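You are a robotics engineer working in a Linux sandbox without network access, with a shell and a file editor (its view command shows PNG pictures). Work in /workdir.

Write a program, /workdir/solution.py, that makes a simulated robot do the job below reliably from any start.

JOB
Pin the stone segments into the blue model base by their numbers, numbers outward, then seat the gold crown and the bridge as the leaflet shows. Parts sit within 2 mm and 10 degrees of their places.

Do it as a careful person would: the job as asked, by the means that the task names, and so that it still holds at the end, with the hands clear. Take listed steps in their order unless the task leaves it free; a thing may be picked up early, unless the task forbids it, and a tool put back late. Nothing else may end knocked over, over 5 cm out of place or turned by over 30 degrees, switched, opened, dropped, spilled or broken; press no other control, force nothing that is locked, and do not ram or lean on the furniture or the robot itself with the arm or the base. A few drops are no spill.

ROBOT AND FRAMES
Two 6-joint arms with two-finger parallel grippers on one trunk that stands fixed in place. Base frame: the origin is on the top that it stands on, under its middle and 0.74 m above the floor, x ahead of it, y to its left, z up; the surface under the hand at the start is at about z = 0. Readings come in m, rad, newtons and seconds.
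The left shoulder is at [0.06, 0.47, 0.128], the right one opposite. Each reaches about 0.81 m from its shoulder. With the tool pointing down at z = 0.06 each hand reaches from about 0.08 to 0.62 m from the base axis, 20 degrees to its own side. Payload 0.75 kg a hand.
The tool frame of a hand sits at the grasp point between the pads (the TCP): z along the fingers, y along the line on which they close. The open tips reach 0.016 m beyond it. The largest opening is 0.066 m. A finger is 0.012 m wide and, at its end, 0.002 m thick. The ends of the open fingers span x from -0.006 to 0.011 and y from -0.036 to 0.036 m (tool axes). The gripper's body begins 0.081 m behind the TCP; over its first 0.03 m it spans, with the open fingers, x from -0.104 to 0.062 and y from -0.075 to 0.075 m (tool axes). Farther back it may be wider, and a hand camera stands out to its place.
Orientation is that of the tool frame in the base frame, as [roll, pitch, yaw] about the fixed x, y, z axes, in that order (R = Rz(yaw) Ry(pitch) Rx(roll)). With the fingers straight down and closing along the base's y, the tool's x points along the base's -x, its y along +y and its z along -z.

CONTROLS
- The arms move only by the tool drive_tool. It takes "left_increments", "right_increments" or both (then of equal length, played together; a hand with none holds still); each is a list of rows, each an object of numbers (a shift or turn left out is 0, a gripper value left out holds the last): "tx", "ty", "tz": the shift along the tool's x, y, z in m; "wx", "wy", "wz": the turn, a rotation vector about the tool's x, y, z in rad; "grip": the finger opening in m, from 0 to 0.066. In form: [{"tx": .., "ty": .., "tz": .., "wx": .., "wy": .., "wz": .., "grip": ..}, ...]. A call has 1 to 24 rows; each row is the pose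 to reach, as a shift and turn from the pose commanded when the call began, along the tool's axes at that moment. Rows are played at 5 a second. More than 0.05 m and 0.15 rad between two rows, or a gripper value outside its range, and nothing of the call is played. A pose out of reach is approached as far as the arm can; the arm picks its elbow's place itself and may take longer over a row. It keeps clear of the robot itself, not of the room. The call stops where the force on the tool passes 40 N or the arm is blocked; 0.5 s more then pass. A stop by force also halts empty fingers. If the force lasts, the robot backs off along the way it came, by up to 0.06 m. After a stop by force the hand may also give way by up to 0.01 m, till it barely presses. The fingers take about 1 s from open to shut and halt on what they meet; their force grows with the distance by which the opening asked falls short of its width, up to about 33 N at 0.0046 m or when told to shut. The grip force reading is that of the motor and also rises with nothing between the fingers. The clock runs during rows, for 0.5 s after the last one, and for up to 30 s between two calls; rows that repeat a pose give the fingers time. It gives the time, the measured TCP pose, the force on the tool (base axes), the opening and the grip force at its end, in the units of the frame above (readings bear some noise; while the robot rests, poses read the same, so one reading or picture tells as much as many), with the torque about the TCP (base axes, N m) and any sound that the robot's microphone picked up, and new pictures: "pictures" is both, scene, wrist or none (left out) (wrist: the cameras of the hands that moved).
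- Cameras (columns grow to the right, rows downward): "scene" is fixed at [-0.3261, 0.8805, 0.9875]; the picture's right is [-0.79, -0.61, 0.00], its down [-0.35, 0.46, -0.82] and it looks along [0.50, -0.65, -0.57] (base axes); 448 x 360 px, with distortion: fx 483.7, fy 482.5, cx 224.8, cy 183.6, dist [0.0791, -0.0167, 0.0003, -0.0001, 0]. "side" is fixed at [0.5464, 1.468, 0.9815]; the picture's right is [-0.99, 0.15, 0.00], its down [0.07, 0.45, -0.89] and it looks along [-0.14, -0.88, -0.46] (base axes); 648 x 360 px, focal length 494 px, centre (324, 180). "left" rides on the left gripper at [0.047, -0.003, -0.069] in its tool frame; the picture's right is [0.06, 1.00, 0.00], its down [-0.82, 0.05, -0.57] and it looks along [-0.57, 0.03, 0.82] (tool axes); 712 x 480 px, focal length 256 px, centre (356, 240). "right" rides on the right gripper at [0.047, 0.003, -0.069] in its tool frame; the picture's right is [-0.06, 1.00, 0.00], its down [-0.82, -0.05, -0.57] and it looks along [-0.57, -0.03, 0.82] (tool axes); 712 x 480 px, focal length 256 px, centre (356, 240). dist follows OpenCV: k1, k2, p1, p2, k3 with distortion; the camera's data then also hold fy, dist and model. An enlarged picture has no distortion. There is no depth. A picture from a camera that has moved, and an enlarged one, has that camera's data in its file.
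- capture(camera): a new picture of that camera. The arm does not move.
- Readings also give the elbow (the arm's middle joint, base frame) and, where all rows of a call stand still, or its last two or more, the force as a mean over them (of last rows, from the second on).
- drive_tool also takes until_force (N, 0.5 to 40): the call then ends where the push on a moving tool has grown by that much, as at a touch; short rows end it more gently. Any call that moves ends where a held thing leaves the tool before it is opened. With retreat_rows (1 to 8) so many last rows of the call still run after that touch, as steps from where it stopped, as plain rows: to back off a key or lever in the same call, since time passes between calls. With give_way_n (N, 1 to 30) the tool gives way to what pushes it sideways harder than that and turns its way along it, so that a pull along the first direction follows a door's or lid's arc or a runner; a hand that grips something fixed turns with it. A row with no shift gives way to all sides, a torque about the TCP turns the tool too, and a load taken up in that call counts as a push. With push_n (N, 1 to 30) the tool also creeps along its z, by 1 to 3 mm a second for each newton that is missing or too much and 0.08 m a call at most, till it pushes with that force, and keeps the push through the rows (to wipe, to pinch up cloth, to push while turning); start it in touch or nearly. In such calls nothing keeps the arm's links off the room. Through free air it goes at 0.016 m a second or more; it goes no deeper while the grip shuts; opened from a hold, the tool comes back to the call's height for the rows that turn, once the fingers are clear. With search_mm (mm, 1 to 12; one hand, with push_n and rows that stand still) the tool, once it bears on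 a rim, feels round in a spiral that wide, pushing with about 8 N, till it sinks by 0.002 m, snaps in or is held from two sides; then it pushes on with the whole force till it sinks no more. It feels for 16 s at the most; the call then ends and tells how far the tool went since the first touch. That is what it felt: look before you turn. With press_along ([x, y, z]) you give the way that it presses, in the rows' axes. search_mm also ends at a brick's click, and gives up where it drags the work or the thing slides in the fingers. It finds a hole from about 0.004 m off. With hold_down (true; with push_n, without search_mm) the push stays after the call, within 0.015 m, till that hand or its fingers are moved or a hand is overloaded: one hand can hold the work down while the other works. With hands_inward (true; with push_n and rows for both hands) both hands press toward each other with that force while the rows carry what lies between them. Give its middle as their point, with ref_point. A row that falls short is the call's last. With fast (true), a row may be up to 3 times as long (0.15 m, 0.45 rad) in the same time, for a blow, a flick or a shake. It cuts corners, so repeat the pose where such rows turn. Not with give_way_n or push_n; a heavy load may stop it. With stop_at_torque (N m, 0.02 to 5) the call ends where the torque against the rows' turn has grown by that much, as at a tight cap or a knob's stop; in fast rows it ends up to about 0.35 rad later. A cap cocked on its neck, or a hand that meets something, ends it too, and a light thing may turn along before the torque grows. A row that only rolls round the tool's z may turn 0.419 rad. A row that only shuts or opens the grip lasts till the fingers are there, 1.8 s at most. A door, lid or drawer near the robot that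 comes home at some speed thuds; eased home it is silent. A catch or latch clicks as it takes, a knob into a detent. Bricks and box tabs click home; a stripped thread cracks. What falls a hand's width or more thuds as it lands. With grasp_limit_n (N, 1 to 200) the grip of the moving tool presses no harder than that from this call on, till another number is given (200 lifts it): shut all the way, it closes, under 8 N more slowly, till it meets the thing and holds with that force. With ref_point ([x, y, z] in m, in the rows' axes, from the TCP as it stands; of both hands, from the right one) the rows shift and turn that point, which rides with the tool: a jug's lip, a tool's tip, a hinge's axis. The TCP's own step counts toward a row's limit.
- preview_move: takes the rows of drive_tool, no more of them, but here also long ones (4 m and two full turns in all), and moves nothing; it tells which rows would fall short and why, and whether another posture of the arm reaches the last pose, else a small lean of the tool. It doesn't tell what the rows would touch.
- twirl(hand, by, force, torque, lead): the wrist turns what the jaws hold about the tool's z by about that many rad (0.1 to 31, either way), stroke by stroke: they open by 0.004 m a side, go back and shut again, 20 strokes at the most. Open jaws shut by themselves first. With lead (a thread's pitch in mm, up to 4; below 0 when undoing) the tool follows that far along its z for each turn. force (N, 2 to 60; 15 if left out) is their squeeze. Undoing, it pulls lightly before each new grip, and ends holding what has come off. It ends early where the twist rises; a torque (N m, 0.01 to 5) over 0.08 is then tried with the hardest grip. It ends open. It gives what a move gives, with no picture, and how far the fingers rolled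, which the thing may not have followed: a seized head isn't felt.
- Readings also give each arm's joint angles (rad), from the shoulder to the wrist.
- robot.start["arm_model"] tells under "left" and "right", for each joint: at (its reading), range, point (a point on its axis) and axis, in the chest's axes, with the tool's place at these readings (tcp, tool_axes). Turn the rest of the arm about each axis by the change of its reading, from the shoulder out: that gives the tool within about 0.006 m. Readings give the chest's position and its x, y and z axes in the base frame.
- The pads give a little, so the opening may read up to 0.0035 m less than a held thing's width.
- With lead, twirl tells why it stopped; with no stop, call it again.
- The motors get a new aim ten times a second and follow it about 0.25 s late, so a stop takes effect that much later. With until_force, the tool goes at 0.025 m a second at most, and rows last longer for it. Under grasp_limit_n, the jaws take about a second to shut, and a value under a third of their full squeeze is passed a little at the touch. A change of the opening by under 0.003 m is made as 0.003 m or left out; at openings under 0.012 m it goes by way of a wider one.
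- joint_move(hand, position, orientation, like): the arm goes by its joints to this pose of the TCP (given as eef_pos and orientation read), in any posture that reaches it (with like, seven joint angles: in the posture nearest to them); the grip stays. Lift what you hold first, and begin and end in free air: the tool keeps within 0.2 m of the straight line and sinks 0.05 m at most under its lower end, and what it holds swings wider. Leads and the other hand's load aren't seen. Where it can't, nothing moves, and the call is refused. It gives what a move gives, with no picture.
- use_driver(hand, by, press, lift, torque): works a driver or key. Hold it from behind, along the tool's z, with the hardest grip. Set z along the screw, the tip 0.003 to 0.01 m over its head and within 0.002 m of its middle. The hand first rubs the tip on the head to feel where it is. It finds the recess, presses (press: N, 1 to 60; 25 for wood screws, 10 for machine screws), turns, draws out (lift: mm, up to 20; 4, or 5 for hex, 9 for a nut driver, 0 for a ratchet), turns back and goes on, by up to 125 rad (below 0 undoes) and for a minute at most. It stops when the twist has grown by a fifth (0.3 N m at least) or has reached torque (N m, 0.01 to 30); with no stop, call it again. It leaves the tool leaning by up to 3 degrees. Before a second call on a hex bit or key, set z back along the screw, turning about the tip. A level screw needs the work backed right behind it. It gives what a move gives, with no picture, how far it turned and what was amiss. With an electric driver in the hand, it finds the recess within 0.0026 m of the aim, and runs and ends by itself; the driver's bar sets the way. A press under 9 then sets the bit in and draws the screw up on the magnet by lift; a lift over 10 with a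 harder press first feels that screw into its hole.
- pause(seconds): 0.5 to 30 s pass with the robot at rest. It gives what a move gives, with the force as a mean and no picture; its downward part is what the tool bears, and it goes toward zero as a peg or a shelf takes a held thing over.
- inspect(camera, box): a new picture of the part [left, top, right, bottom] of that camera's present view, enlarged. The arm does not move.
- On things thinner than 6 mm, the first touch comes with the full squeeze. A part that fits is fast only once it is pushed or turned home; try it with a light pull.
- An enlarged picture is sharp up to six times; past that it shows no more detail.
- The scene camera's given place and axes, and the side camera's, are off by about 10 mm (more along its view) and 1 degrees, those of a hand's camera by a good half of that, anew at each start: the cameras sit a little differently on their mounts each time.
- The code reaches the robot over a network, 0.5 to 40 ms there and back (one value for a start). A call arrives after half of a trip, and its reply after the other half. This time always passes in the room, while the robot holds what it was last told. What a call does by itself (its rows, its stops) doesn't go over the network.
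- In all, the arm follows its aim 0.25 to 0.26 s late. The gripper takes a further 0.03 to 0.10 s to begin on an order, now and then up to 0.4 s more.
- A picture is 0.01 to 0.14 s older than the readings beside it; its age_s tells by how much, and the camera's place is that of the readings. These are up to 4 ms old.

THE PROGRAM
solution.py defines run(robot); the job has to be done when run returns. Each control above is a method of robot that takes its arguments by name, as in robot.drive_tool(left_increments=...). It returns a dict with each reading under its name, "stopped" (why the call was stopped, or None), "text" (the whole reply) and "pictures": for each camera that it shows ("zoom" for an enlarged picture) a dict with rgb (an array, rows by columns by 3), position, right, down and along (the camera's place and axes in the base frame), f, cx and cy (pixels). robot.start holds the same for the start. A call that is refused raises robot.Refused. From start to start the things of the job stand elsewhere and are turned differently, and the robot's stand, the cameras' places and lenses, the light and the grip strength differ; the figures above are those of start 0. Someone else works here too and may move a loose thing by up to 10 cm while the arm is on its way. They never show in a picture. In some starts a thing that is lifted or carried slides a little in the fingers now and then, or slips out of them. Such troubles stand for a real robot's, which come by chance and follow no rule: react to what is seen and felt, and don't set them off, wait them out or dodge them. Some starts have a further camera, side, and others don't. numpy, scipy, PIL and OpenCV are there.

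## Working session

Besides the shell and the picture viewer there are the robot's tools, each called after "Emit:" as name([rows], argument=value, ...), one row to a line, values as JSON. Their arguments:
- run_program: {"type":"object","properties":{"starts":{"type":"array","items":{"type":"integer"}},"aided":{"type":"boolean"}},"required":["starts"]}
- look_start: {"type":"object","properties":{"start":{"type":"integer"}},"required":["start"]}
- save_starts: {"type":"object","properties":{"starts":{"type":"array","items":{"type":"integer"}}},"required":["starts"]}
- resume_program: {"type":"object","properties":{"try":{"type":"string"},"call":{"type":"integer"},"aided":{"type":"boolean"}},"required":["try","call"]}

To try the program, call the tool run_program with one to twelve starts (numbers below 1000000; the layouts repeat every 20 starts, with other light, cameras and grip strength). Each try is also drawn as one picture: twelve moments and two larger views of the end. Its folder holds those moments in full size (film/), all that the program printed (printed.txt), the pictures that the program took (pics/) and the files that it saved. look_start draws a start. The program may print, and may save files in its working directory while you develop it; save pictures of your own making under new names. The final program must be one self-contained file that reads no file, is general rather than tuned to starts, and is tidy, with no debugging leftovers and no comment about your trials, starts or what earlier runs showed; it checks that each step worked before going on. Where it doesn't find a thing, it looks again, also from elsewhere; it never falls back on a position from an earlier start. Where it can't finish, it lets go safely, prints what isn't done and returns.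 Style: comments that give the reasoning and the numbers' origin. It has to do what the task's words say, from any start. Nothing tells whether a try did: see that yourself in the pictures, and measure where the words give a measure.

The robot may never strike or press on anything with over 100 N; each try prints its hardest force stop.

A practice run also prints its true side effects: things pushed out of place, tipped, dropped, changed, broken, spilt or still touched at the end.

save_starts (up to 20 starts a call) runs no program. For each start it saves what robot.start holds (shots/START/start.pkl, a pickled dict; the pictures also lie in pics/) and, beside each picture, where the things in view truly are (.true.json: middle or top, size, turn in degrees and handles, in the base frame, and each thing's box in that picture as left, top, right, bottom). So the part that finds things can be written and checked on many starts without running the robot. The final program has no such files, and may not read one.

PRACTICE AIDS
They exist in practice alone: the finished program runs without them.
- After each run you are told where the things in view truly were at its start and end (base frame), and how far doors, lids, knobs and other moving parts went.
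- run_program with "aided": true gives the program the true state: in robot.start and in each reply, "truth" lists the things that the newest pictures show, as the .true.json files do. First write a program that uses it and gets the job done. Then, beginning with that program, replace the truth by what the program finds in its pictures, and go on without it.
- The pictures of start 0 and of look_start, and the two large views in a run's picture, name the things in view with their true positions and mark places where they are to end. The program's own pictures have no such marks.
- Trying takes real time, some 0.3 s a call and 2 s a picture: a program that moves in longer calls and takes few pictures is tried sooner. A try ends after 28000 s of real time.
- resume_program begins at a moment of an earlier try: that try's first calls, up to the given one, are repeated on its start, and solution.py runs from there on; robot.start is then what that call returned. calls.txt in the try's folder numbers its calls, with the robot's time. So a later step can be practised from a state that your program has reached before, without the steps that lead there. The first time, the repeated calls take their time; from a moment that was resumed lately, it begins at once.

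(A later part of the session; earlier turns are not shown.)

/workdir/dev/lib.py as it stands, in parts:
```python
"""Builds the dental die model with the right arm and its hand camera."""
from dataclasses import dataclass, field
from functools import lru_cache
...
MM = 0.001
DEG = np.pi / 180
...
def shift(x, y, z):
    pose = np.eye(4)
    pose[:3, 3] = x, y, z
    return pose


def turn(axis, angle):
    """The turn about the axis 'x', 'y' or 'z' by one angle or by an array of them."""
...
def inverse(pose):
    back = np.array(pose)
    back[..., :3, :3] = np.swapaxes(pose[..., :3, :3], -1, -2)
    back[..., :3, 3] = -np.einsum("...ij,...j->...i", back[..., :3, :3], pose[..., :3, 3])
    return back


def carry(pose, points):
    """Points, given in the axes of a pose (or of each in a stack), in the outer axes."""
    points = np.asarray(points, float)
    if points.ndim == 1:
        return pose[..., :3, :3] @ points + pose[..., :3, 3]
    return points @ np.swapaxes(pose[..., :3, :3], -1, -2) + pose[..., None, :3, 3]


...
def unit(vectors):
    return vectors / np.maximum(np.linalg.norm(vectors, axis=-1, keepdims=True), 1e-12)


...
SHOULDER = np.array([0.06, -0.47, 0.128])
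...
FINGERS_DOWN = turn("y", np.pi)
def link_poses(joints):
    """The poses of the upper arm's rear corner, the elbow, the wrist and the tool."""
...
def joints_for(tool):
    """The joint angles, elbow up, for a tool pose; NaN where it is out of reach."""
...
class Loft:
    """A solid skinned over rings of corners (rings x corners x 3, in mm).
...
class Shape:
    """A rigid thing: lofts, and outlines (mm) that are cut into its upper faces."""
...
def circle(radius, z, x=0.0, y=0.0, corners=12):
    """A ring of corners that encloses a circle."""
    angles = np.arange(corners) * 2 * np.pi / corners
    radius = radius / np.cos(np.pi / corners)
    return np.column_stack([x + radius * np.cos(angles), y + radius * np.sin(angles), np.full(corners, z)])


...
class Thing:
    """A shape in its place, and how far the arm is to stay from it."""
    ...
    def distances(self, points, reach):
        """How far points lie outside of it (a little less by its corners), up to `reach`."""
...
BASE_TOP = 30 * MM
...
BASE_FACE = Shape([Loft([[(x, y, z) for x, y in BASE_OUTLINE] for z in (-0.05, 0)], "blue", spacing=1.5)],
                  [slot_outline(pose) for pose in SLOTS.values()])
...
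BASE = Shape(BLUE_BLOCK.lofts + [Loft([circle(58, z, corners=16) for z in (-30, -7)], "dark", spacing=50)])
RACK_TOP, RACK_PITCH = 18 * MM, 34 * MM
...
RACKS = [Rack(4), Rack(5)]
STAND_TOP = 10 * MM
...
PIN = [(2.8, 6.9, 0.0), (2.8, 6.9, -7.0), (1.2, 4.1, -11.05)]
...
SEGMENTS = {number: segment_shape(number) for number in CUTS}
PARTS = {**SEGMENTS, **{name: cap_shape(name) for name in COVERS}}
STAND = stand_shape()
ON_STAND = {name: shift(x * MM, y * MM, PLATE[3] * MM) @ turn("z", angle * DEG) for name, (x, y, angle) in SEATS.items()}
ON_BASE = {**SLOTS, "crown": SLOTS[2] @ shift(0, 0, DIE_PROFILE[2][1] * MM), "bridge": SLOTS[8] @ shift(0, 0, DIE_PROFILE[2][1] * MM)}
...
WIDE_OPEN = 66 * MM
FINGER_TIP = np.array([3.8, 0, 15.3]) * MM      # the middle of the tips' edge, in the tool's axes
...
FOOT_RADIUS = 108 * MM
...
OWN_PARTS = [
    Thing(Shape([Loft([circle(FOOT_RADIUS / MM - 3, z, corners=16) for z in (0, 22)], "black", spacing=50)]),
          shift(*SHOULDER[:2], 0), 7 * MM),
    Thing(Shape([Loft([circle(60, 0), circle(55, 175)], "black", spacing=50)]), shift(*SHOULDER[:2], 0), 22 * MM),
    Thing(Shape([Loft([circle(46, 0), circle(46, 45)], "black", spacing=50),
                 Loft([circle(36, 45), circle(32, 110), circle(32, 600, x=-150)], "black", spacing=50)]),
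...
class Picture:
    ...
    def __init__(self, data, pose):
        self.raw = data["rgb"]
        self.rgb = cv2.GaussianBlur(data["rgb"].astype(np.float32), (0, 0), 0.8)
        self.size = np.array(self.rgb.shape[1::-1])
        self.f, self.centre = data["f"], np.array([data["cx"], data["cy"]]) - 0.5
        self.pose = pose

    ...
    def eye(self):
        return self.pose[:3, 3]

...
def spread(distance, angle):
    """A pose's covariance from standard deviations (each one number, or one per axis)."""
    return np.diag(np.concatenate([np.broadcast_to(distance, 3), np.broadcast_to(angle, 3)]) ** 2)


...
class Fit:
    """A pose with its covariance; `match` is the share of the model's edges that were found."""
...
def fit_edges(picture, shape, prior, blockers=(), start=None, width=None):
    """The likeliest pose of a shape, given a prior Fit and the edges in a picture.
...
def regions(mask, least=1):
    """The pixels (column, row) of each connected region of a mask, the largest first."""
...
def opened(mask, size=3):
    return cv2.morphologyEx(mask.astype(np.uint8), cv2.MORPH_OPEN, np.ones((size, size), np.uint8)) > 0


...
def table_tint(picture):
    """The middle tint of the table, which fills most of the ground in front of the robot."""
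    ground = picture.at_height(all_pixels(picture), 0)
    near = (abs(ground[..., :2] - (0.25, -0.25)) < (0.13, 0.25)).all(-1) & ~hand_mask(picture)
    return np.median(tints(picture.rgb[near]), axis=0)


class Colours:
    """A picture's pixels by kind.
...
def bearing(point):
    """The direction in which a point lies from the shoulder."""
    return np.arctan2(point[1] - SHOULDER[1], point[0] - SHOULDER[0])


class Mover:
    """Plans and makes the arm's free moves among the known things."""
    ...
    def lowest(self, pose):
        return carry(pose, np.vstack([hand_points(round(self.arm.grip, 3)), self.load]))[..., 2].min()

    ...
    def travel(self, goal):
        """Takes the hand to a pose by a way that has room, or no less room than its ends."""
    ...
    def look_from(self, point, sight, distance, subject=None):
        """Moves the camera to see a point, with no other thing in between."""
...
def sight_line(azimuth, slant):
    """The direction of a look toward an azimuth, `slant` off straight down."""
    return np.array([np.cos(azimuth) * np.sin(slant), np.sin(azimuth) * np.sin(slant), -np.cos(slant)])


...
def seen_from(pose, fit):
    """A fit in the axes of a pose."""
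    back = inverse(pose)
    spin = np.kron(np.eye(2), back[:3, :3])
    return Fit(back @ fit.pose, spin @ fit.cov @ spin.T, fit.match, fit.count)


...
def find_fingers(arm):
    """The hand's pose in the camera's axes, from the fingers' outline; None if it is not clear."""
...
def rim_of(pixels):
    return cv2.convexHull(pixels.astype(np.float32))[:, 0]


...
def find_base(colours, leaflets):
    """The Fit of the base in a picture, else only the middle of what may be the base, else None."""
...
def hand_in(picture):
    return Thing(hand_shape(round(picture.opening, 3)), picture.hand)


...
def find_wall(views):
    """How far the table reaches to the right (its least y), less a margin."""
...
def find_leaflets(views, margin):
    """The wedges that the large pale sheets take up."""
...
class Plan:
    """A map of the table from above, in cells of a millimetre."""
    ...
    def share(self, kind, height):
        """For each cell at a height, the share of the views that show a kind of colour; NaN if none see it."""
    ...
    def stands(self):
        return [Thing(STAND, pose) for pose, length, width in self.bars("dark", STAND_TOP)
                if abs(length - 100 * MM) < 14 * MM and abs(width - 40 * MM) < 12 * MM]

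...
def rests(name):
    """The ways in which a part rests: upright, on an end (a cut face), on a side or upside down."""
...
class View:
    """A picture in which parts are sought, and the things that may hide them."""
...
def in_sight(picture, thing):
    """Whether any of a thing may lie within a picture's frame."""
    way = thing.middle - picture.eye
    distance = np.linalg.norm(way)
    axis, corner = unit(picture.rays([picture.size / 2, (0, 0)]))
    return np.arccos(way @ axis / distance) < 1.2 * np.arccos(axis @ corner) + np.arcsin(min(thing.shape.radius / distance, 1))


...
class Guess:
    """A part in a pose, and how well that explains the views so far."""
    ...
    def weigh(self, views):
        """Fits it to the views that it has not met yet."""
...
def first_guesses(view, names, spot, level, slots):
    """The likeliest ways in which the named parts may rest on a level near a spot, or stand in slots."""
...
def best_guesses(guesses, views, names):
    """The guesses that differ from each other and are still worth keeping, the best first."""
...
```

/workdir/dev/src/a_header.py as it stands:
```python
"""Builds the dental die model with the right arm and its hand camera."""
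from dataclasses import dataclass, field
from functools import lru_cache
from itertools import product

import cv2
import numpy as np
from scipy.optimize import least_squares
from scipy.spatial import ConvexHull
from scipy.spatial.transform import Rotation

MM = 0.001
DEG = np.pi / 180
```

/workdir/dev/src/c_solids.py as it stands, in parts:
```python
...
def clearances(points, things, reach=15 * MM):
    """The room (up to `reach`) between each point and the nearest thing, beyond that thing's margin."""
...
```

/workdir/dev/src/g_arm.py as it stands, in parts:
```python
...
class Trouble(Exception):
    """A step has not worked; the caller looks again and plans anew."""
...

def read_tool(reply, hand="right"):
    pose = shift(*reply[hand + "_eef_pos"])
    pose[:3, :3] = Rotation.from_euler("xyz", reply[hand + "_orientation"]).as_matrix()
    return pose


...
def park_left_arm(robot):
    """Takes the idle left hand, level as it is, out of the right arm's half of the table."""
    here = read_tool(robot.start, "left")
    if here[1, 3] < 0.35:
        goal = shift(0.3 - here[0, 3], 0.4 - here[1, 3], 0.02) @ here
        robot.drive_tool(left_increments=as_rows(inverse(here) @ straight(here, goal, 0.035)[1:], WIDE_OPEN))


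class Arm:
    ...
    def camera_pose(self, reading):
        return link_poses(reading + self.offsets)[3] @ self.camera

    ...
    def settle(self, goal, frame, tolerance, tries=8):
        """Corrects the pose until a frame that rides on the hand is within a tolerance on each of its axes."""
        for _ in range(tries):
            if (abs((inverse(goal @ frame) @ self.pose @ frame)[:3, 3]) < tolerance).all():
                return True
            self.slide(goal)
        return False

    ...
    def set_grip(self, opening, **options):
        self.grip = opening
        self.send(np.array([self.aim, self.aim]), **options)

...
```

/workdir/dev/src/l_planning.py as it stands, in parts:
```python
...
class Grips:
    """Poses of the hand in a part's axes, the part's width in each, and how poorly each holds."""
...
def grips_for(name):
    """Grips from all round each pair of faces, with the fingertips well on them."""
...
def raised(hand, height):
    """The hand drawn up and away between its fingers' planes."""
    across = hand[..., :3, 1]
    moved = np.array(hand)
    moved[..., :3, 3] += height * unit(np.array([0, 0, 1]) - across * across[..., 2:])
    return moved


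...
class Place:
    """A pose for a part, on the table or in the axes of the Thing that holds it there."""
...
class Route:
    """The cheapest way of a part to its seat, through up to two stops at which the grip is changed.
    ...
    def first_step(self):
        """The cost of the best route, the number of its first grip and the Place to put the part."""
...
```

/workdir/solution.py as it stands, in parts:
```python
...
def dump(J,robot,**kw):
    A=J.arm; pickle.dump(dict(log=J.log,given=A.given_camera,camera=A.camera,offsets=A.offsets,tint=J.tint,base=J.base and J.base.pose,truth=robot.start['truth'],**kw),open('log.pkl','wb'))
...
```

```bash
cd /workdir/dev; cp src/m_job.py /tmp/m_job_old.py; rm src/m_job.py
cat > src/m_scout.py <<'E'


# ---------------------------------------------------------------------------
# Keeping track of where everything is
# ---------------------------------------------------------------------------

@dataclass(eq=False)
class Part(Thing):
    holder: Thing = None    # the base, a rack or the stand, if it sits in one


SPOT = Shape([Loft([circle(18, z) for z in (0, 36)], "stone", spacing=50)])     # holds any part, however it lies


class Scene:
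    """What is known to be on the table."""

    def __init__(self):
        self.wall = SHOULDER[1] - FOOT_RADIUS
        self.base = None
        self.leaflets, self.racks, self.stands, self.clutter = [], [], [], []
        self.parts = {}     # by name; not the one in the hand
        self.spots = []     # what looks like a part but has no name yet
        self.free = np.zeros((0, 2))    # points with bare table all round

    @property
    def solids(self):
        """The things whose shapes are known."""
        return ([self.base] if self.base else []) + self.racks + self.stands + list(self.parts.values())

    @property
    def things(self):
        return self.solids + self.leaflets + self.spots + self.clutter

    def move(self, thing, pose):
        """Gives a thing a new pose, with all that sits in it."""
        for part in self.parts.values():
            if part.holder is thing:
                part.pose = pose @ inverse(thing.pose) @ part.pose
        thing.pose = pose

    def level_at(self, point):
        """The height of what a loose part would rest on at a point."""
        for thing, level in [(self.base, BASE_TOP)] + [(rack, RACK_TOP) for rack in self.racks] + [(stand, STAND_TOP) for stand in self.stands]:
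            if thing.distances(np.array([(*point[:2], level - 2 * MM)]), 1.0)[0] < 0:
                return level
        return 0.0


def around(point, reach):
    return point + reach * np.vstack([np.eye(3), -np.eye(3)])


def same_bar(one, other):
    """Whether two racks or stands are one and the same, perhaps turned end for end."""
    return (one.shape is other.shape and np.linalg.norm(one.middle - other.middle) < 7 * MM
            and abs(one.pose[:3, 0] @ other.pose[:3, 1]) < 0.1)


class Scout:
    """Looks about with the hand camera, and keeps the Scene up to date."""

    def __init__(self, mover):
        self.mover, self.arm, self.scene = mover, mover.arm, mover.scene
        self.tint = None
        self.overviews = []

    def colours(self, picture):
        return Colours(picture, self.tint)

    def locate_base(self):
        """Looks over the table from above until something like the base shows; returns its middle."""
        for x, y, z, yaw, pitch in ((0.27, -0.27, 0.27, 0, 0.15), (0.27, -0.15, 0.27, 0, 0.0), (0.22, -0.22, 0.22, 0.3, 0.5),
                                    (0.28, -0.36, 0.26, 0, 0.2), (0.26, -0.05, 0.26, 0, 0.3)):
            self.mover.travel(shift(x, y, z) @ turn("z", yaw) @ turn("y", pitch) @ FINGERS_DOWN)
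            picture = self.arm.look()
            self.overviews.append(picture)
            if self.tint is None:
                self.tint = table_tint(picture)
            # Before the calibration, places may be 25 mm off.
            self.scene.leaflets = find_leaflets([self.colours(view) for view in self.overviews], 25 * MM)
            found = find_base(self.colours(picture), self.scene.leaflets)
            if found is not None and self.scene.leaflets:
                return found.pose[:3, 3] if isinstance(found, Fit) else found
        raise Trouble("the base was not found")

    def view_fingers(self, middle):
        """Two Fits of the hand in the camera's axes; where the ground behind is too dark, it moves on."""
        views = []
        for count, opening in enumerate((0.022, 0.046, 0.03, 0.056, 0.016, 0.04)):
            self.arm.set_grip(opening)
            fit = find_fingers(self.arm)
            if fit:
                views.append(fit)
                self.arm.camera = inverse(fit.pose)
            elif count:
                self.mover.look_from(middle + (0, 0, 0.05), sight_line(2.4 * count, 0.3), 0.2)
            if len(views) == 2:
                return views
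        raise Trouble("the fingers could not be made out")

    def calibrate(self):
        """Looks at the fingers, and at the base from all round, until the views agree."""
        arm, mover = self.arm, self.mover
        middle = self.locate_base()
        finger_views, base_views, base = self.view_fingers(middle), [], None
        arm.set_grip(WIDE_OPEN)
        # Each view bends the joints differently: yaw of the hand, its lean, and the camera's distance.
        for count, (yaw, pitch, roll, distance) in enumerate(3 * [
                (0, 0.2, 0, 0.2), (1.2, -0.3, 0.2, 0.17), (2.4, 0.3, 0, 0.17), (0, 0.75, 0.3, 0.24), (0, -0.35, 0, 0.17),
                (-1.2, -0.3, -0.2, 0.17), (-2.4, 0.3, 0, 0.17), (-1.3, 0.5, 0.4, 0.2)]):
            pose = turn("z", bearing(middle) + yaw) @ turn("y", pitch) @ turn("x", roll) @ FINGERS_DOWN
            pose[:3, 3] = middle - pose[:3, :3] @ (arm.camera[:3, 3] + distance * np.array([-0.25, 0, 0.97]))
            if mover.room(joints_for(pose)) < 12 * MM or mover.lowest(pose) < 0.07:
                continue
            mover.travel(pose)
            picture = arm.look(middle + circle(0.06 if len(base_views) > 2 else 0.075, 0))
            fit = find_base(self.colours(picture), self.scene.leaflets)
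            if not isinstance(fit, Fit):
                middle = self.locate_base() if fit is None else fit
                continue
            if len(base_views) > 2 and np.linalg.norm((fit.pose - base)[:2, 3]) > 12 * MM:
                base_views = []     # it has been moved
            base_views.append((picture.reading, seen_from(picture.pose, fit)))
            base, misfits = calibrate(arm, finger_views, base_views, fit.pose)
            middle = base[:3, 3]
            if count >= 6 and (misfits < 6).sum() >= 5:
                self.scene.base = Thing(BASE, base)
                dev("calibrated", misfits.round(1))  # dev
                return
        raise Trouble("the views of the base do not agree")

    def wide_views(self, twist):
        """The Colours of wide pictures that cover the table between them."""
        arm, mover = self.arm, self.mover
        for x, y in ((0.3, -0.45), (0.36, -0.2), (0.33, 0.0), (0.14, -0.06), (0.06, -0.22)):
            for x_less, pitch in product((0, 0.03, 0.06), (0.15, 0.4, -0.1, 0.65)):
                pose = turn("y", pitch) @ turn("z", twist) @ FINGERS_DOWN
                pose[:3, 3] = (x - x_less, y, 0) - pose[:3, :3] @ (arm.camera[:3, 3] + 0.29 * np.array([-0.12, 0, 0.99]))
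                if mover.room(joints_for(pose)) > 10 * MM:
                    with suppress(NoWay):
                        mover.travel(pose)
                        self.overviews.append(arm.look())
                        break
        pictures, self.overviews = self.overviews, []
        for picture in pictures:    # some may date from before the calibration
            picture.pose, picture.hand = arm.camera_pose(picture.reading), link_poses(picture.reading + arm.offsets)[3]
        return [self.colours(picture) for picture in pictures]

    def survey(self, twist=0.0):
        """Maps the table anew; parts keep their names where something still lies in their place."""
        scene = self.scene
        views = self.wide_views(twist)
        scene.leaflets = find_leaflets(views, 6 * MM) or scene.leaflets
        scene.wall = min(find_wall(views), SHOULDER[1] - FOOT_RADIUS)
        plan = Plan(views, scene.leaflets + OWN_PARTS + [scene.base])
        old = scene.racks + scene.stands
        scene.racks, scene.stands = ([next((known for known in old if same_bar(known, bar)), bar) for bar in bars]
                                     for bars in (plan.racks(), plan.stands()))
        # The other job's parts begin beyond the mast's side.
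        spots = [spot for spot in plan.spots() if spot[1] < 0.2]
        for name, part in list(scene.parts.items()):
            near = [spot for spot in spots if np.linalg.norm((spot - part.middle)[:2]) < 22 * MM]
            if part.holder not in scene.solids + [None] or (not near and part.holder not in [scene.base] + scene.stands):
                del scene.parts[name]
            else:
                spots = [spot for spot in spots if not any(spot is other for other in near)]
        scene.spots = [Thing(SPOT, shift(*spot[:2], scene.level_at(spot))) for spot in spots]
        scene.clutter, scene.free = Plan(views, OWN_PARTS + scene.solids + scene.leaflets + scene.spots).ground()
        dev("survey", len(scene.racks), len(scene.stands), len(scene.spots), len(scene.clutter), len(scene.free), round(scene.wall, 3))  # dev

    def view_of(self, middle, reach, subjects):
        """A close View, from where the hand is, of the things at a point."""
        picture = self.arm.look(around(middle, reach))
        return View(self.colours(picture), [thing for thing in self.scene.solids if thing not in subjects])

    def guesses_at(self, spot, names):
        """Looks at a spot from above, then at what seems to be its number, until one guess stands out."""
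        scene, views, guesses = self.scene, [], []
        level = spot.pose[2, 3]
        middle, sight = spot.pose[:3, 3] + (0, 0, 12 * MM), sight_line(bearing(spot.middle), 0.2)
        slots = [rack.pose @ slot @ turn("z", half) for rack in scene.racks for slot in rack.slots for half in (0, np.pi)]
        slots = [slot for slot in slots if np.linalg.norm((slot[:3, 3] - middle)[:2]) < 25 * MM]
        for aside in (0.25, -0.6, 0.9, 2.5):
            self.mover.look_from(middle, sight, 0.12, [spot])
            views.append(self.view_of(middle, (24 if guesses else 32) * MM, []))
            for leaning in (False, True):
                if not guesses or np.mean(guesses[0].matches) < 0.8:
                    guesses += first_guesses(views[0], names, middle, level, slots, leaning)
                if not guesses:
                    return []
                guesses = best_guesses(guesses, views, names)
            best = guesses[0]
            lead = best.score - max([guess.score for guess in guesses[1:]], default=-np.inf)
            dev(" view", best.name, np.round(best.matches, 2), round(min(lead, 999)), best.read)  # dev
            if len(views) > 1 and lead > (25 if best.read else 60):
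                break
            middle, outward = carry(best.fit.pose, PARTS[best.name].middle), best.fit.pose[:3, 1]
            sight = sight_line(np.arctan2(-outward[1], -outward[0]) + aside, 0.9 if outward[2] < 0.7 else 0.5)
        return [guess for guess in guesses if np.mean(guess.matches) > 0.72]

    def name_spots(self):
        """Turns spots into parts. Those whose numbers were read have the first claim to their names."""
        scene, found = self.scene, []
        for spot in sorted(scene.spots, key=lambda spot: bearing(spot.middle)):
            names = [name for name in PARTS if name not in scene.parts]
            with suppress(NoWay):
                found.append((spot, self.guesses_at(spot, names) if names else []))
        for spot, guesses in sorted(found, key=lambda pair: not (pair[1] and pair[1][0].read)):
            guess = next((guess for guess in guesses if guess.name not in scene.parts), None)
            if guess:
                scene.spots.remove(spot)
                rack = next((rack for rack in scene.racks if rack.distances(guess.fit.pose[None, :3, 3], 1.0)[0] < 3 * MM), None)
                scene.parts[guess.name] = Part(PARTS[guess.name], guess.fit.pose, holder=rack)

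    def find_caps(self, stand):
        """Finds out which way round the stand is, and what sits on it."""
        scene, ways = self.scene, []
        self.mover.look_from(stand.middle, sight_line(bearing(stand.middle), 0.35), 0.14, [stand] + scene.spots)
        view = self.view_of(stand.middle, 48 * MM, [stand])
        for half in (0, np.pi):
            fit = fit_edges(view.picture, STAND, Fit(stand.pose @ turn("z", half), spread(2.5 * MM, (0.3 * DEG, 0.3 * DEG, 2 * DEG))), view.blockers)
            caps = [Guess(name, Fit(fit.pose @ ON_STAND[name], spread(0.8 * MM, 2 * DEG))).weigh([view])
                    for name in COVERS if name not in scene.parts]
            ways.append((sum(cap.score for cap in caps), fit, caps))
        _, fit, caps = max(ways, key=lambda way: way[0])
        dev("stand", round(fit.match, 2), [round(way[0]) for way in ways], [(cap.name, round(cap.fit.match, 2), round(cap.score)) for cap in caps])  # dev
        scene.move(stand, fit.pose)
        for cap in caps:
            if cap.fit.match > 0.7 and cap.score > -30:
                scene.parts[cap.name] = Part(PARTS[cap.name], cap.fit.pose, holder=stand)
                scene.spots = [spot for spot in scene.spots if np.linalg.norm((spot.middle - cap.fit.pose[:3, 3])[:2]) > 20 * MM]

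    def explore(self, twist):
        self.survey(twist)
        if any(name not in self.scene.parts for name in COVERS):
            for stand in self.scene.stands:
                self.find_caps(stand)
        self.name_spots()

    def sighting(self, shape, prior, blockers):
        """Fits a shape to a new picture, taken from where the hand is."""
        picture = self.arm.look(carry(prior.pose, shape.middle + 1.1 * (shape.corners - shape.middle) + 3 * MM * unit(shape.corners - shape.middle)))
        blockers = [hand_in(picture)] + [thing for thing in blockers if in_sight(picture, thing)]
        fit = fit_edges(picture, shape, prior, blockers)
        devfit(picture, shape, prior, fit, blockers)  # dev
        return fit

    def measure(self, thing, doubt, load=()):
        """Corrects a thing's pose as seen from here, which cancels what the calibration leaves."""
        others = [other for other in self.scene.solids if other is not thing]
        fit = self.sighting(BASE_FACE if thing is self.scene.base else thing.shape, Fit(thing.pose, doubt), others + list(load))
        if fit.match < 0.7:
            raise Lost(thing)
        self.scene.move(thing, fit.pose)
E
cat > src/n_handling.py <<'E'


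# ---------------------------------------------------------------------------
# Picking up and putting in
# ---------------------------------------------------------------------------

PIN_LENGTH = -PIN[-1][2] * MM
STUMP_HEIGHT = 4.2 * MM
LEVEL = (0.3 * DEG, 0.3 * DEG)      # how well the calibration tells the level


def depth_of(name):
    return PIN_LENGTH if name in SEGMENTS else STUMP_HEIGHT


class Handler:
    """Moves parts from place to place."""

    def __init__(self, scout):
        self.scout, self.mover, self.arm, self.scene = scout, scout.mover, scout.arm, scout.scene
        self.held = None        # the name of the part in the hand
        self.in_hand = None     # its Fit in the hand's axes

    def seats(self, name):
        return [Place(ON_BASE[name] @ turn("z", half), self.scene.base, depth_of(name))
                for half in ((0, np.pi) if name == "crown" else (0,))]

    def rack_places(self, name):
        scene = self.scene
        places = [Place(slot @ turn("z", half), rack, PIN_LENGTH)
                  for rack in scene.racks for slot in rack.slots for half in (0, np.pi) if name in SEGMENTS]
        others = list(scene.parts.values()) + scene.spots
        return [place for place in places if clearances(place.pose[None, :3, 3] + (0, 0, 5 * MM), others)[0] > 12 * MM]

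    def table_places(self, name):
        # A segment would not stay standing on its pin.
        steady = rests(name)[1:] if name in SEGMENTS else rests(name)
        return [Place(shift(*point, 0) @ turn("z", yaw) @ rest)
                for point in self.scene.free for yaw in np.arange(8) * np.pi / 4 for rest in steady]

    def plan(self, name):
        """The grip (pose and width) for a part, and the Place to take it to next."""
        grips, start, ignore = grips_for(name), None, []
        if self.held:
            grips += Grips(inverse(self.in_hand.pose)[None], np.array([self.arm.opening]), np.zeros(1))
        else:
            start, ignore = Place(self.scene.parts[name].pose), [self.scene.parts[name]]
        racks, table = self.rack_places(name), self.table_places(name)
        for stops, overlooked, limit in ((racks, [], 6.5), (racks + table, [], 20), (racks + table, self.scene.clutter, np.inf)):
            cost, grip, place = Route(self.mover, grips, start, self.seats(name), stops, ignore + overlooked).first_step()
            if cost < limit:
                dev(" plan", name, "cost %.1f" % cost, "tilt %d" % (np.arccos(-grips.poses[grip][2, 2]) / DEG), "w %.0f" % (grips.widths[grip] / MM), "to", "table" if place.holder is None else "base" if place.holder is self.scene.base else "rack")  # dev
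                return grips.poses[grip], grips.widths[grip], place
        raise Trouble("there is no way to take it to its place")

    def pick(self, name, grip, width):
        arm, part = self.arm, self.scene.parts[name]
        arm.set_grip(width + SPARE_OPENING)
        self.mover.travel(raised(part.pose @ grip, HOVER))
        self.scout.measure(part, spread(1.0 * MM, 2 * DEG))
        hand = part.pose @ grip
        arm.slide(raised(hand, 4 * MM))
        arm.settle(hand, shift(*FINGER_TIP), np.array([1.0, 1.0, 0.9]) * MM)
        expected = inverse(arm.pose) @ part.pose
        arm.set_grip(0, grasp_limit_n=20)
        dev(" grip %.1f of %.1f" % (arm.opening / MM, width / MM), arm.reply["right_grasp_force"])  # dev
        del self.scene.parts[name]
        self.scene.spots.append(Thing(SPOT, shift(*part.middle[:2], 0)))
        # The pads give by up to 3.5 mm.
        if not -4.5 * MM < arm.opening - width < 2.5 * MM:
            arm.set_grip(width + SPARE_OPENING)
            arm.slide(raised(hand, HOVER))
            raise Trouble("the fingers have missed it")
        self.scene.spots.pop()
        # The fingers centre it between them.
        expected[1, 3] -= (expected @ grip)[1, 3]
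        self.hold(name, Fit(expected, spread(0.8 * MM, 3 * DEG)))
        arm.slide(raised(arm.pose, HOVER))
        self.measure_load()

    def hold(self, name, fit):
        self.held, self.in_hand = name, fit
        self.mover.load = carry(fit.pose, PARTS[name].corners) if name else np.zeros((0, 3))

    @property
    def load(self):
        return Thing(PARTS[self.held], self.arm.pose @ self.in_hand.pose)

    def measure_load(self):
        """Finds how the part sits between the fingers; it may have slid along their faces."""
        arm = self.arm
        for slide, twist in ((0.4 * MM, 1.5 * DEG), (2.5 * MM, 10 * DEG)):
            prior = Fit(self.in_hand.pose, self.in_hand.cov + spread((slide, 0.3 * slide, slide), (0.4 * twist, twist, 0.4 * twist)))
            fit = self.scout.sighting(PARTS[self.held], seen_from(inverse(arm.pose), prior), self.scene.solids)
            if fit.match > 0.75:
                return self.hold(self.held, seen_from(arm.pose, fit))
        raise Trouble("the part does not show between the fingers")

    def hand_for(self, place, x=0.0, height=0.0):
        """The hand's pose that has the part so far beside (along its x) and above a place."""
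        return shift(0, 0, height) @ place.pose @ shift(x, 0, 0) @ inverse(self.in_hand.pose)

    def offset(self, place):
        """Where the held part's leading end is, against where it is to be, in the place's axes."""
        end = np.array([0, 0, -place.depth if self.held in SEGMENTS else 0])
        return carry(inverse(place.pose) @ self.load.pose, end) - end

    def put(self, place):
        arm, name = self.arm, self.held
        # Its neighbour is a millimetre away, so a segment comes down a little to the other side.
        aside = -1.2 * MM if place.holder is self.scene.base and name in SEGMENTS else 0
        self.mover.travel(self.hand_for(place, aside, HOVER))
        if place.holder is None:
            self.measure_load()
            arm.slide(self.hand_for(place, 0, 4 * MM))
            arm.slide(self.hand_for(place), learn=False)
        else:
            self.scout.measure(place.holder, spread(2.5 * MM, (*LEVEL, 2 * DEG)), [self.load])
            self.measure_load()
            self.insert(place, aside)
        self.release(place)

    def insert(self, place, aside):
        arm, depth = self.arm, place.depth
        end = shift(0, 0, -depth if self.held in SEGMENTS else 0)
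        arm.slide(self.hand_for(place, aside, depth + 2.5 * MM))
        for attempt in range(6):
            self.scout.measure(place.holder, spread(0.6 * MM, (*LEVEL, 0.5 * DEG)), [self.load])
            self.measure_load()
            ok = arm.settle(self.hand_for(place, 0, depth + 1.8 * MM), self.in_hand.pose @ end, np.array([0.4, 0.7, 0.9]) * MM)
            dev("  over", ok, (self.offset(place) / MM).round(1))  # dev
            arm.slide(self.hand_for(place, 0, depth - 3.5 * MM), learn=False)
            dev("  in", (self.offset(place) / MM).round(1), arm.reply["right_ft_force"])  # dev
            if self.offset(place)[2] < depth - 1.5 * MM:
                arm.slide(self.hand_for(place, 0, place.slack - 1 * MM), learn=False)
                dev("  down", (self.offset(place) / MM).round(1), arm.reply["right_ft_force"])  # dev
                self.measure_load()
                dev("  seen", (self.offset(place) / MM).round(1))  # dev
                if self.offset(place)[2] < max(depth - 5 * MM, 1.5 * MM):
                    return
            arm.slide(self.hand_for(place, 0, depth + 2.5 * MM))
        raise Trouble("it does not go in")

    def release(self, place):
        arm, name = self.arm, self.held
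        part = Part(PARTS[name], place.pose, holder=place.holder)
        self.hold(None, Fit(np.eye(4), None))
        way = joints_for(np.array([raised(arm.pose, height) for height in (0, 5 * MM, 13 * MM)]))
        openings = arm.opening + np.array([1.0, 0.75, 0.55]) * SPARE_OPENING
        arm.set_grip(next((opening for opening in openings if self.mover.room(way, opening) > 0), openings[-1]))
        self.scene.parts[name] = part
        arm.slide(raised(arm.pose, HOVER))
        self.scout.measure(part, spread(1.5 * MM, 3 * DEG))
        dev("  left", fmt(inverse(place.pose) @ part.pose))  # dev

    def install(self, name):
        """Takes a part to its seat, changing the grip on the way if need be."""
        for _ in range(5):
            grip, width, _ = self.plan(name)
            self.pick(name, grip, width)
            place = self.plan(name)[2]
            self.put(place)
            if place.holder is self.scene.base:
                return
        raise Trouble("no grip suits its place")
E
python3 - <<'E'
import re
def sub(f,a,b,n=1):
    s=open(f).read(); assert a in s,(f,a); open(f,'w').write(s.replace(a,b,n))
sub('src/a_header.py','from dataclasses','from contextlib import suppress\nfrom dataclasses')
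sub('src/g_arm.py','''def read_tool(''','''class Lost(Trouble):
    """A thing is not where it was last seen."""

    def __init__(self, thing):
        super().__init__("something is no longer in its place")
        self.thing = thing


def read_tool(''')
s=open('src/g_arm.py').read()
s=re.sub(r' *print\("DEV".*\n','                dev("STOP", np.round(self.aim, 2), np.round(self.reading, 2), [l for l in self.reply["text"].split("\\\\n") if not l.startswith(("left_", "right_", "chest", "time"))])  # dev\n',s)
open('src/g_arm.py','w').write(s)
sub('src/e_vision.py','self.raw = data["rgb"]','self.raw = data["rgb"]  # dev')
sub('src/j_survey.py','return [Thing(STAND, pose) for pose, length','return [Thing(STAND, shift(0, 0, -STAND_TOP) @ pose) for pose, length')
s=open('src/j_survey.py').read()
s+='''
    def ground(self):
        """What else lies about, as Things, and a few points with much bare table round them."""
        table = self.share("table", 0)
        clutter = []
        for cells in regions(opened(table < 0.3, 5), 100):
            rim = cv2.approxPolyDP(rim_of(cells), 1.0, True)[:, 0] + self.CORNER / MM
            # The other loose things are up to 16 mm high; what lies beyond the table's edge doesn't count.
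            if len(rim) > 2 and np.ptp(rim, axis=0).max() < 200:
                clutter.append(Thing(Shape([Loft([[(x, y, z) for x, y in rim] for z in (0, 17)], "black", spacing=50)]), np.eye(4), MM))
        room = cv2.distanceTransform((cv2.blur(np.nan_to_num(table), (5, 5)) > 0.6).astype(np.uint8), cv2.DIST_L2, 5) * MM
        # The hand can lean every way where it is about 0.35 m from the shoulder.
        reach = np.linalg.norm(self.cells - SHOULDER[:2], axis=-1)
        worth, points = np.minimum(room, 0.06) - 0.2 * abs(reach - 0.35) - (room < 0.025) - (self.cells[..., 1] > 0.1), []
        while len(points) < 3 and worth.max() > -0.5:
            points.append(self.cells.reshape(-1, 2)[worth.argmax()])
            worth -= np.linalg.norm(self.cells - points[-1], axis=-1) < 0.08
        return clutter, np.array(points)
'''
open('src/j_survey.py','w').write(s)
E
cat > build.py <<'E'
import sys,glob,os,re
d=os.path.dirname(os.path.abspath(__file__))
src=''.join(open(f).read() for f in sorted(glob.glob(d+'/src/*.py')))
open(d+'/lib.py','w').write(src+'\ndef dev(*a): print(*a)\ndef devfit(*a): pass\n')
if len(sys.argv)>1:
    if sys.argv[1]=='final': src=''.join(l for l in src.splitlines(True) if not l.rstrip().endswith('# dev'))
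    extra=''.join('\n\n'+open(f).read() for f in sys.argv[1:] if f!='final')
    open(d+'/../solution.py','w').write(src+extra)
E
cat > xdev.py <<'E'
import pickle, time, traceback
np.set_printoptions(precision=2, suppress=True, linewidth=200)
DEV=dict(lines=[],pics=[],fits=[],calls=0,time=0,truth={},truths=[])
def fmt(T): return '(%.1f %.1f %.1f | %.1f %.1f %.1f)'%(*(T[:3,3]*1000),*Rotation.from_matrix(T[:3,:3]).as_euler('xyz',degrees=True))
def dev(*a): DEV['lines'].append('%4d %4.0fs p%d '%(DEV['calls'],DEV['time'],len(DEV['pics'])-1)+' '.join(map(str,a)))
def shape_name(s):
    for k,v in [*PARTS.items(),('base',BASE_FACE),('BASE',BASE),('rack0',RACKS[0]),('rack1',RACKS[1]),('stand',STAND),('spot',SPOT)]:
        if v is s: return k
    return 'hand'
def devfit(picture,shape,prior,fit,blockers):
    DEV['fits'].append(dict(pic=len(DEV['pics'])-1,shape=shape_name(shape),prior=(prior.pose,prior.cov),fit=(fit.pose,fit.cov,fit.match,fit.count),blockers=[(shape_name(b.shape),b.pose) for b in blockers]))
    dev('    fit',shape_name(shape),'m%.2f n%d'%(fit.match,fit.count),fmt(inverse(prior.pose)@fit.pose))
_look=Arm.look
def look(self,points=None):
    p=_look(self,points)
    DEV['pics'].append(dict(jpg=cv2.imencode('.jpg',p.raw,[1,96,cv2.IMWRITE_JPEG_SAMPLING_FACTOR,cv2.IMWRITE_JPEG_SAMPLING_FACTOR_444])[1],f=p.f,cx=p.centre[0]+.5,cy=p.centre[1]+.5,reading=p.reading,opening=p.opening,pose=p.pose,hand=p.hand,call=DEV['calls']))
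    return p
Arm.look=look
class Tap:
    def __init__(s,R): s.R=R; s.start=R.start; s.take(R.start)
    def take(s,r):
        DEV['time']=r.get('time_s',DEV['time'])
        if r.get('truth'): DEV['truths'].append((DEV['calls'],r['truth']))
        if r.get('sound') or r.get('sounds'): dev('SOUND',r.get('sound') or r.get('sounds'))
        return r
    def __getattr__(s,n):
        def call(**k):
            DEV['calls']+=1; return s.take(getattr(s.R,n)(**k))
        return call
def save(scout):
    A=scout.arm; S=scout.scene
    DEV.update(given=A.given_camera,camera=A.camera,offsets=A.offsets,tint=scout.tint,wall=S.wall,free=S.free,things=[(shape_name(t.shape),t.pose,t.shape.corners) for t in S.things])
    pickle.dump(DEV,open('log.pkl','wb')); open('dev.txt','w').write('\n'.join(DEV['lines'])+'\n')
E
cat > y1.py <<'E'
def run(robot):
    robot=Tap(robot); park_left_arm(robot)
    scout=Scout(Mover(Arm(robot),Scene())); H=Handler(scout)
    try:
        scout.calibrate(); scout.explore(0.0); dev(sorted(map(str,scout.scene.parts)))
        for name in PARTS:
            dev('==',name); H.install(name)
    except Exception: dev(traceback.format_exc()[-900:])
    finally: save(scout)
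    print(DEV['lines'][-1][-300:])
E
python3 build.py xdev.py y1.py && python3 -c "import lib" && python3 -m pyflakes lib.py 2>/dev/null | head; cd ..; python3 -c "import solution"
```

```text
(no output)
```

Emit:
run_program(starts=[0], aided=true)

```text
start 0: the program ran to its end; ended at 48 s after 31 calls; force stops 0; side effects: none; picture: runs/017_start0/film.png
truly, at the start (base frame, m): blue model base middle [0.337, -0.216, 0.015], turned 28.0 degrees; molar segment middle [0.186, -0.31, 0.004], turned 135.0 degrees; crown die middle [0.149, -0.121, 0.005], turned -75.0 degrees; three-tooth segment middle [0.143, 0.006, 0.018], turned -173.0 degrees; left incisor segment middle [0.226, -0.14, 0.018], turned 178.0 degrees; right incisor segment middle [0.224, -0.262, 0.018], turned -103.0 degrees; canine segment middle [0.359, -0.405, 0.018], turned -76.0 degrees; premolar die middle [0.282, 0.071, 0.003], turned -34.0 degrees; gap segment middle [0.412, -0.336, 0.005], turned 123.0 degrees; bridge die middle [0.226, 0.036, 0.005], turned 141.0 degrees; porcelain bridge middle [0.365, -0.029, 0.026], turned -91.0 degrees; incisal pin middle [0.44, 0.512, 0.049], turned -90.0 degrees; green upper model middle [0.343, 0.505, 0.014], turned -90.0 degrees; post rack middle [0.439, 0.56, 0.012], turned -90.0 degrees; leaflet middle [0.608, 0.375, 0.133], turned -90.0 degrees; articulator frame middle [0.307, 0.375, 0.011], turned -90.0 degrees
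truly, at the end (base frame, m): blue model base middle [0.337, -0.216, 0.015], turned 28.0 degrees; molar segment middle [0.186, -0.31, 0.004], turned 135.0 degrees; crown die middle [0.149, -0.121, 0.005], turned -75.0 degrees; three-tooth segment middle [0.143, 0.006, 0.018], turned -173.0 degrees; left incisor segment middle [0.226, -0.14, 0.018], turned 178.0 degrees; right incisor segment middle [0.224, -0.262, 0.018], turned -103.0 degrees; canine segment middle [0.359, -0.405, 0.018], turned -76.0 degrees; premolar die middle [0.282, 0.071, 0.003], turned -34.0 degrees; gap segment middle [0.412, -0.336, 0.005], turned 123.0 degrees; bridge die middle [0.226, 0.036, 0.005], turned 141.0 degrees; gold crown middle [0.366, 0.021, 0.026], turned -91.0 degrees; porcelain bridge middle [0.365, -0.029, 0.026], turned -91.0 degrees; crown stand middle [0.365, -0.007, 0.013], turned -91.0 degrees; die rack middle [0.269, -0.035, 0.009], turned -90.0 degrees; upper arm middle [0.376, 0.16, 0.008], turned -90.0 degrees; purple bite record middle [0.25, 0.14, 0.004], turned -90.0 degrees
py", line 1834, in guesses_at
    slots = [rack.pose @ slot @ turn("z", half) for rack in scene.racks for slot in rack.slots for half in (0, np.pi)]
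                                                                                    ^^^^^^^^^^
AttributeError: 'Thing' object has no attribute 'slots'
```

```bash
cd /workdir/dev; cat ../runs/017_start0/dev.txt | head -5; sed -i 's/for slot in rack.slots/for slot in rack.shape.slots/' src/m_scout.py src/n_handling.py; python3 build.py xdev.py y1.py
```

```text
  19   29s p8 calibrated [0.6 1.2 1.2 1.  1.5 1. ]
  29   42s p13 survey 2 1 10 7 3 -0.578
  31   48s p14 stand 0.74 [307, -478] [('crown', np.float64(0.82), 79), ('bridge', np.float64(0.93), 228)]
  31   48s p14 Traceback (most recent call last):
  File "solution.py", line 2114, in run
```

Emit:
run_program(starts=[0], aided=true)

```text
start 0: the program ran to its end; ended at 275 s after 157 calls; force stops 0; side effects: dm die2 is still touched; picture: runs/018_start0/film.png
truly, at the start (base frame, m): blue model base middle [0.337, -0.216, 0.015], turned 28.0 degrees; molar segment middle [0.186, -0.31, 0.004], turned 135.0 degrees; crown die middle [0.149, -0.121, 0.005], turned -75.0 degrees; three-tooth segment middle [0.143, 0.006, 0.018], turned -173.0 degrees; left incisor segment middle [0.226, -0.14, 0.018], turned 178.0 degrees; right incisor segment middle [0.224, -0.262, 0.018], turned -103.0 degrees; canine segment middle [0.359, -0.405, 0.018], turned -76.0 degrees; premolar die middle [0.282, 0.071, 0.003], turned -34.0 degrees; gap segment middle [0.412, -0.336, 0.005], turned 123.0 degrees; bridge die middle [0.226, 0.036, 0.005], turned 141.0 degrees; porcelain bridge middle [0.365, -0.029, 0.026], turned -91.0 degrees; incisal pin middle [0.44, 0.512, 0.049], turned -90.0 degrees; green upper model middle [0.343, 0.505, 0.014], turned -90.0 degrees; post rack middle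 [0.439, 0.56, 0.012], turned -90.0 degrees; leaflet middle [0.608, 0.375, 0.133], turned -90.0 degrees; articulator frame middle [0.307, 0.375, 0.011], turned -90.0 degrees
truly, at the end (base frame, m): blue model base middle [0.337, -0.216, 0.015], turned 28.0 degrees; molar segment middle [0.306, -0.215, 0.036], turned -61.0 degrees; crown die middle [0.312, -0.223, 0.048], turned -51.0 degrees; three-tooth segment middle [0.143, 0.006, 0.018], turned -173.0 degrees; right incisor segment middle [0.224, -0.262, 0.018], turned -103.0 degrees; canine segment middle [0.359, -0.405, 0.018], turned -76.0 degrees; premolar die middle [0.282, 0.071, 0.003], turned -34.0 degrees; gap segment middle [0.412, -0.336, 0.005], turned 123.0 degrees; bridge die middle [0.226, 0.036, 0.005], turned 141.0 degrees; porcelain bridge middle [0.365, -0.029, 0.026], turned -91.0 degrees; die rack middle [0.269, -0.035, 0.009], turned -90.0 degrees; die rack middle [0.269, -0.395, 0.009], turned -90.0 degrees; crown stand middle [0.365, -0.007, 0.013], turned -91.0 degrees; incisal pin middle [0.44, 0.512, 0.049], turned -90.0 degrees; green upper model middle [0.343, 0.505, 0.014], turned -90.0 degrees; leaflet middle [0.583, -0.122, 0.133], turned -97.0 degrees
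le "solution.py", line 2069, in install
    self.put(place)
    ~~~~~~~~^^^^^^^
  File "solution.py", line 2027, in put
    self.insert(place, aside)
    ~~~~~~~~~~~^^^^^^^^^^^^^^
  File "solution.py", line 2049, in insert
    raise Trouble("it does not go in")
<run_path>.Trouble: it does not go in
```

```bash
cd /workdir; cat runs/018_start0/dev.txt | head -150
```

```text
  19   29s p8 calibrated [0.7 1.4 1.2 1.1 1.1 0.9]
  29   42s p13 survey 2 1 10 8 3 -0.578
  31   48s p14 stand 0.76 [313, -497] [('crown', np.float64(0.88), 91), ('bridge', np.float64(0.91), 222)]
  33   52s p15  view 6 [0.97] 68 False
  35   58s p16  view 6 [0.97 0.97] 999 True
  37   60s p17  view 8 [0.93] 2 False
  39   67s p18  view 8 [0.93 0.95] 119 True
  41   72s p19  view 1 [0.99] 3 False
  43   80s p20  view 1 [0.99 0.95] 79 True
  45   85s p21  view 5 [0.92] 2 False
  47   92s p22  view 5 [0.91 0.95] 999 True
  49   97s p23  view 4 [0.96] 3 False
  51  104s p24  view 4 [0.96 0.95] 999 True
  53  108s p25  view 2 [0.88] 1 False
  56  121s p26  view 7 [0.87 0.9 ] 999 True
  58  127s p27  view 2 [0.94] 2 False
  60  135s p28  view 9 [0.93 0.91] 98 True
  62  140s p29  view 9 [0.95] 3 False
  65  152s p30  view 2 [0.95 0.91] 99 True
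  67  158s p31  view 3 [0.98] 999 False
  69  164s p32  view 3 [0.98 0.96] 999 True
  69  164s p32 ['1', '2', '3', '4', '5', '6', '7', '8', '9', 'bridge', 'crown']
  69  164s p32 == 1
  69  164s p32  plan 1 cost 4.1 tilt 89 w 16 to table
  73  174s p33     fit 1 m0.96 n236 (-0.2 -0.5 0.4 | -0.1 -0.9 0.2)
  77  180s p33  grip 15.0 of 16.2 18.8
  79  181s p34     fit 1 m0.96 n195 (0.3 -0.1 -0.6 | 0.2 -0.2 -0.9)
  79  181s p34  plan 1 cost 4.0 tilt 90 w 15 to table
  81  187s p35     fit 1 m0.96 n195 (0.1 0.0 0.0 | 0.1 0.0 0.2)
  86  194s p36     fit 1 m0.96 n238 (-0.1 1.7 0.5 | -0.5 -1.1 -0.4)
  86  194s p36   left (-0.1 1.7 0.5 | -0.5 -1.1 -0.4)
  86  194s p36  plan 1 cost 1.0 tilt 54 w 16 to base
  89  198s p37     fit 1 m0.94 n239 (-0.4 -0.4 0.1 | 0.0 0.7 0.0)
  93  204s p37  grip 15.0 of 16.2 19.0
  95  206s p38     fit 1 m0.94 n156 (0.1 -0.2 0.1 | -0.2 0.0 0.4)
  95  206s p38  plan 1 cost 0.5 tilt 54 w 15 to base
  98  214s p39     fit base m1.00 n247 (0.2 0.3 -0.0 | 0.3 0.2 -0.0)
  99  214s p40     fit 1 m0.96 n154 (0.1 -0.0 0.1 | -0.1 0.5 0.1)
 101  215s p41     fit base m1.00 n302 (0.2 0.1 0.0 | 0.0 0.0 -0.1)
 102  215s p42     fit 1 m0.96 n153 (0.0 0.0 0.0 | -0.1 -0.0 -0.1)
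 106  221s p42   over True [-0.1 -0.1 13.1]
 107  222s p42   in [-0.7  0.3  7.7] [-1.9, -2.6, -0.4]
 108  223s p42   down [-0.3 -0.1  1.7] [-1.1, -1.0, -0.5]
 109  223s p43     fit 1 m0.95 n132 (-0.1 0.0 -0.1 | 0.1 0.0 0.0)
 109  223s p43   seen [-0.3 -0.1  1.6]
 112  226s p44     fit 1 m0.98 n167 (-0.1 0.1 0.1 | -0.3 0.0 -0.3)
 112  226s p44   left (-0.1 0.1 0.1 | -0.3 0.0 -0.3)
 112  226s p44 == 2
 112  226s p44  plan 2 cost 3.3 tilt 54 w 16 to base
 115  233s p45     fit 2 m0.92 n272 (0.3 -0.0 -0.0 | -0.1 -0.4 -0.2)
 118  237s p45  grip 15.0 of 16.2 18.8
 120  239s p46     fit 2 m0.91 n186 (0.7 0.1 -0.3 | 0.5 0.2 0.3)
 120  239s p46  plan 2 cost 3.8 tilt 54 w 15 to base
 122  244s p47     fit base m0.99 n147 (-0.3 -0.0 0.0 | -0.0 0.0 0.0)
 123  244s p48     fit 2 m0.95 n185 (0.2 -0.0 0.4 | -0.1 0.5 -0.0)
 125  246s p49     fit base m1.00 n249 (0.1 0.1 0.0 | 0.0 0.0 -0.0)
 126  246s p50     fit 2 m0.94 n152 (0.0 -0.0 0.1 | -0.0 0.1 -0.1)
 128  248s p50   over True [ 0.3  0.2 12.4]
 129  250s p50   in [-1.1 -0.6 10.5] [-0.9, 1.7, 2.9]
 131  251s p51     fit base m1.00 n255 (0.1 0.1 0.1 | 0.0 -0.0 0.0)
 132  251s p52     fit 2 m0.94 n150 (0.0 0.0 0.0 | 0.0 -0.1 -0.0)
 132  251s p52   over True [-0.1  0.5 13.6]
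 133  252s p52   in [-1.1 -0.3 10.4] [-1.2, 1.5, 3.9]
 135  254s p53     fit base m1.00 n255 (0.1 -0.2 -0.0 | -0.0 -0.0 0.0)
 136  254s p54     fit 2 m0.91 n149 (0.0 0.0 0.0 | 0.0 -0.1 0.0)
 136  254s p54   over True [-0.1 -0.2 13. ]
 137  256s p54   in [-0.6 -0.2 10.4] [-1.8, -2.9, 1.6]
 139  257s p55     fit base m1.00 n255 (-0.0 0.2 0.0 | -0.0 0.0 -0.0)
 140  257s p56     fit 2 m0.93 n150 (0.0 0.0 -0.0 | 0.0 -0.0 0.0)
 144  262s p56   over True [ 0.4  0.2 12.9]
 145  264s p56   in [-0.8 -0.4 10.4] [-1.0, -2.0, 2.5]
 147  266s p57     fit base m1.00 n258 (-0.2 -0.1 -0.1 | 0.0 0.0 0.0)
 148  266s p58     fit 2 m0.92 n150 (-0.0 0.0 -0.0 | 0.1 0.0 0.0)
 150  268s p58   over True [ 0.4  0.2 12.4]
 151  270s p58   in [-0.6 -0.4 10.5] [-0.7, -0.4, 2.8]
 153  271s p59     fit base m1.00 n258 (0.1 -0.2 0.3 | -0.0 -0.0 -0.0)
 154  271s p60     fit 2 m0.93 n150 (0.0 0.0 0.0 | -0.0 -0.0 -0.0)
 155  272s p60   over True [-0.3  0.2 12.5]
 156  274s p60   in [-0.9 -0.5 10.6] [0.9, -1.6, 2.1]
 157  275s p60 Traceback (most recent call last):
  File "solution.py", line 2116, in run
    dev('==',name); H.install(name)
                    ~~~~~~~~~^^^^^^
  File "solution.py", line 2069, in install
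    self.put(place)
    ~~~~~~~~^^^^^^^
  File "solution.py", line 2027, in put
    self.insert(place, aside)
    ~~~~~~~~~~~^^^^^^^^^^^^^^
  File "solution.py", line 2049, in insert
    raise Trouble("it does not go in")
<run_path>.Trouble: it does not go in
```

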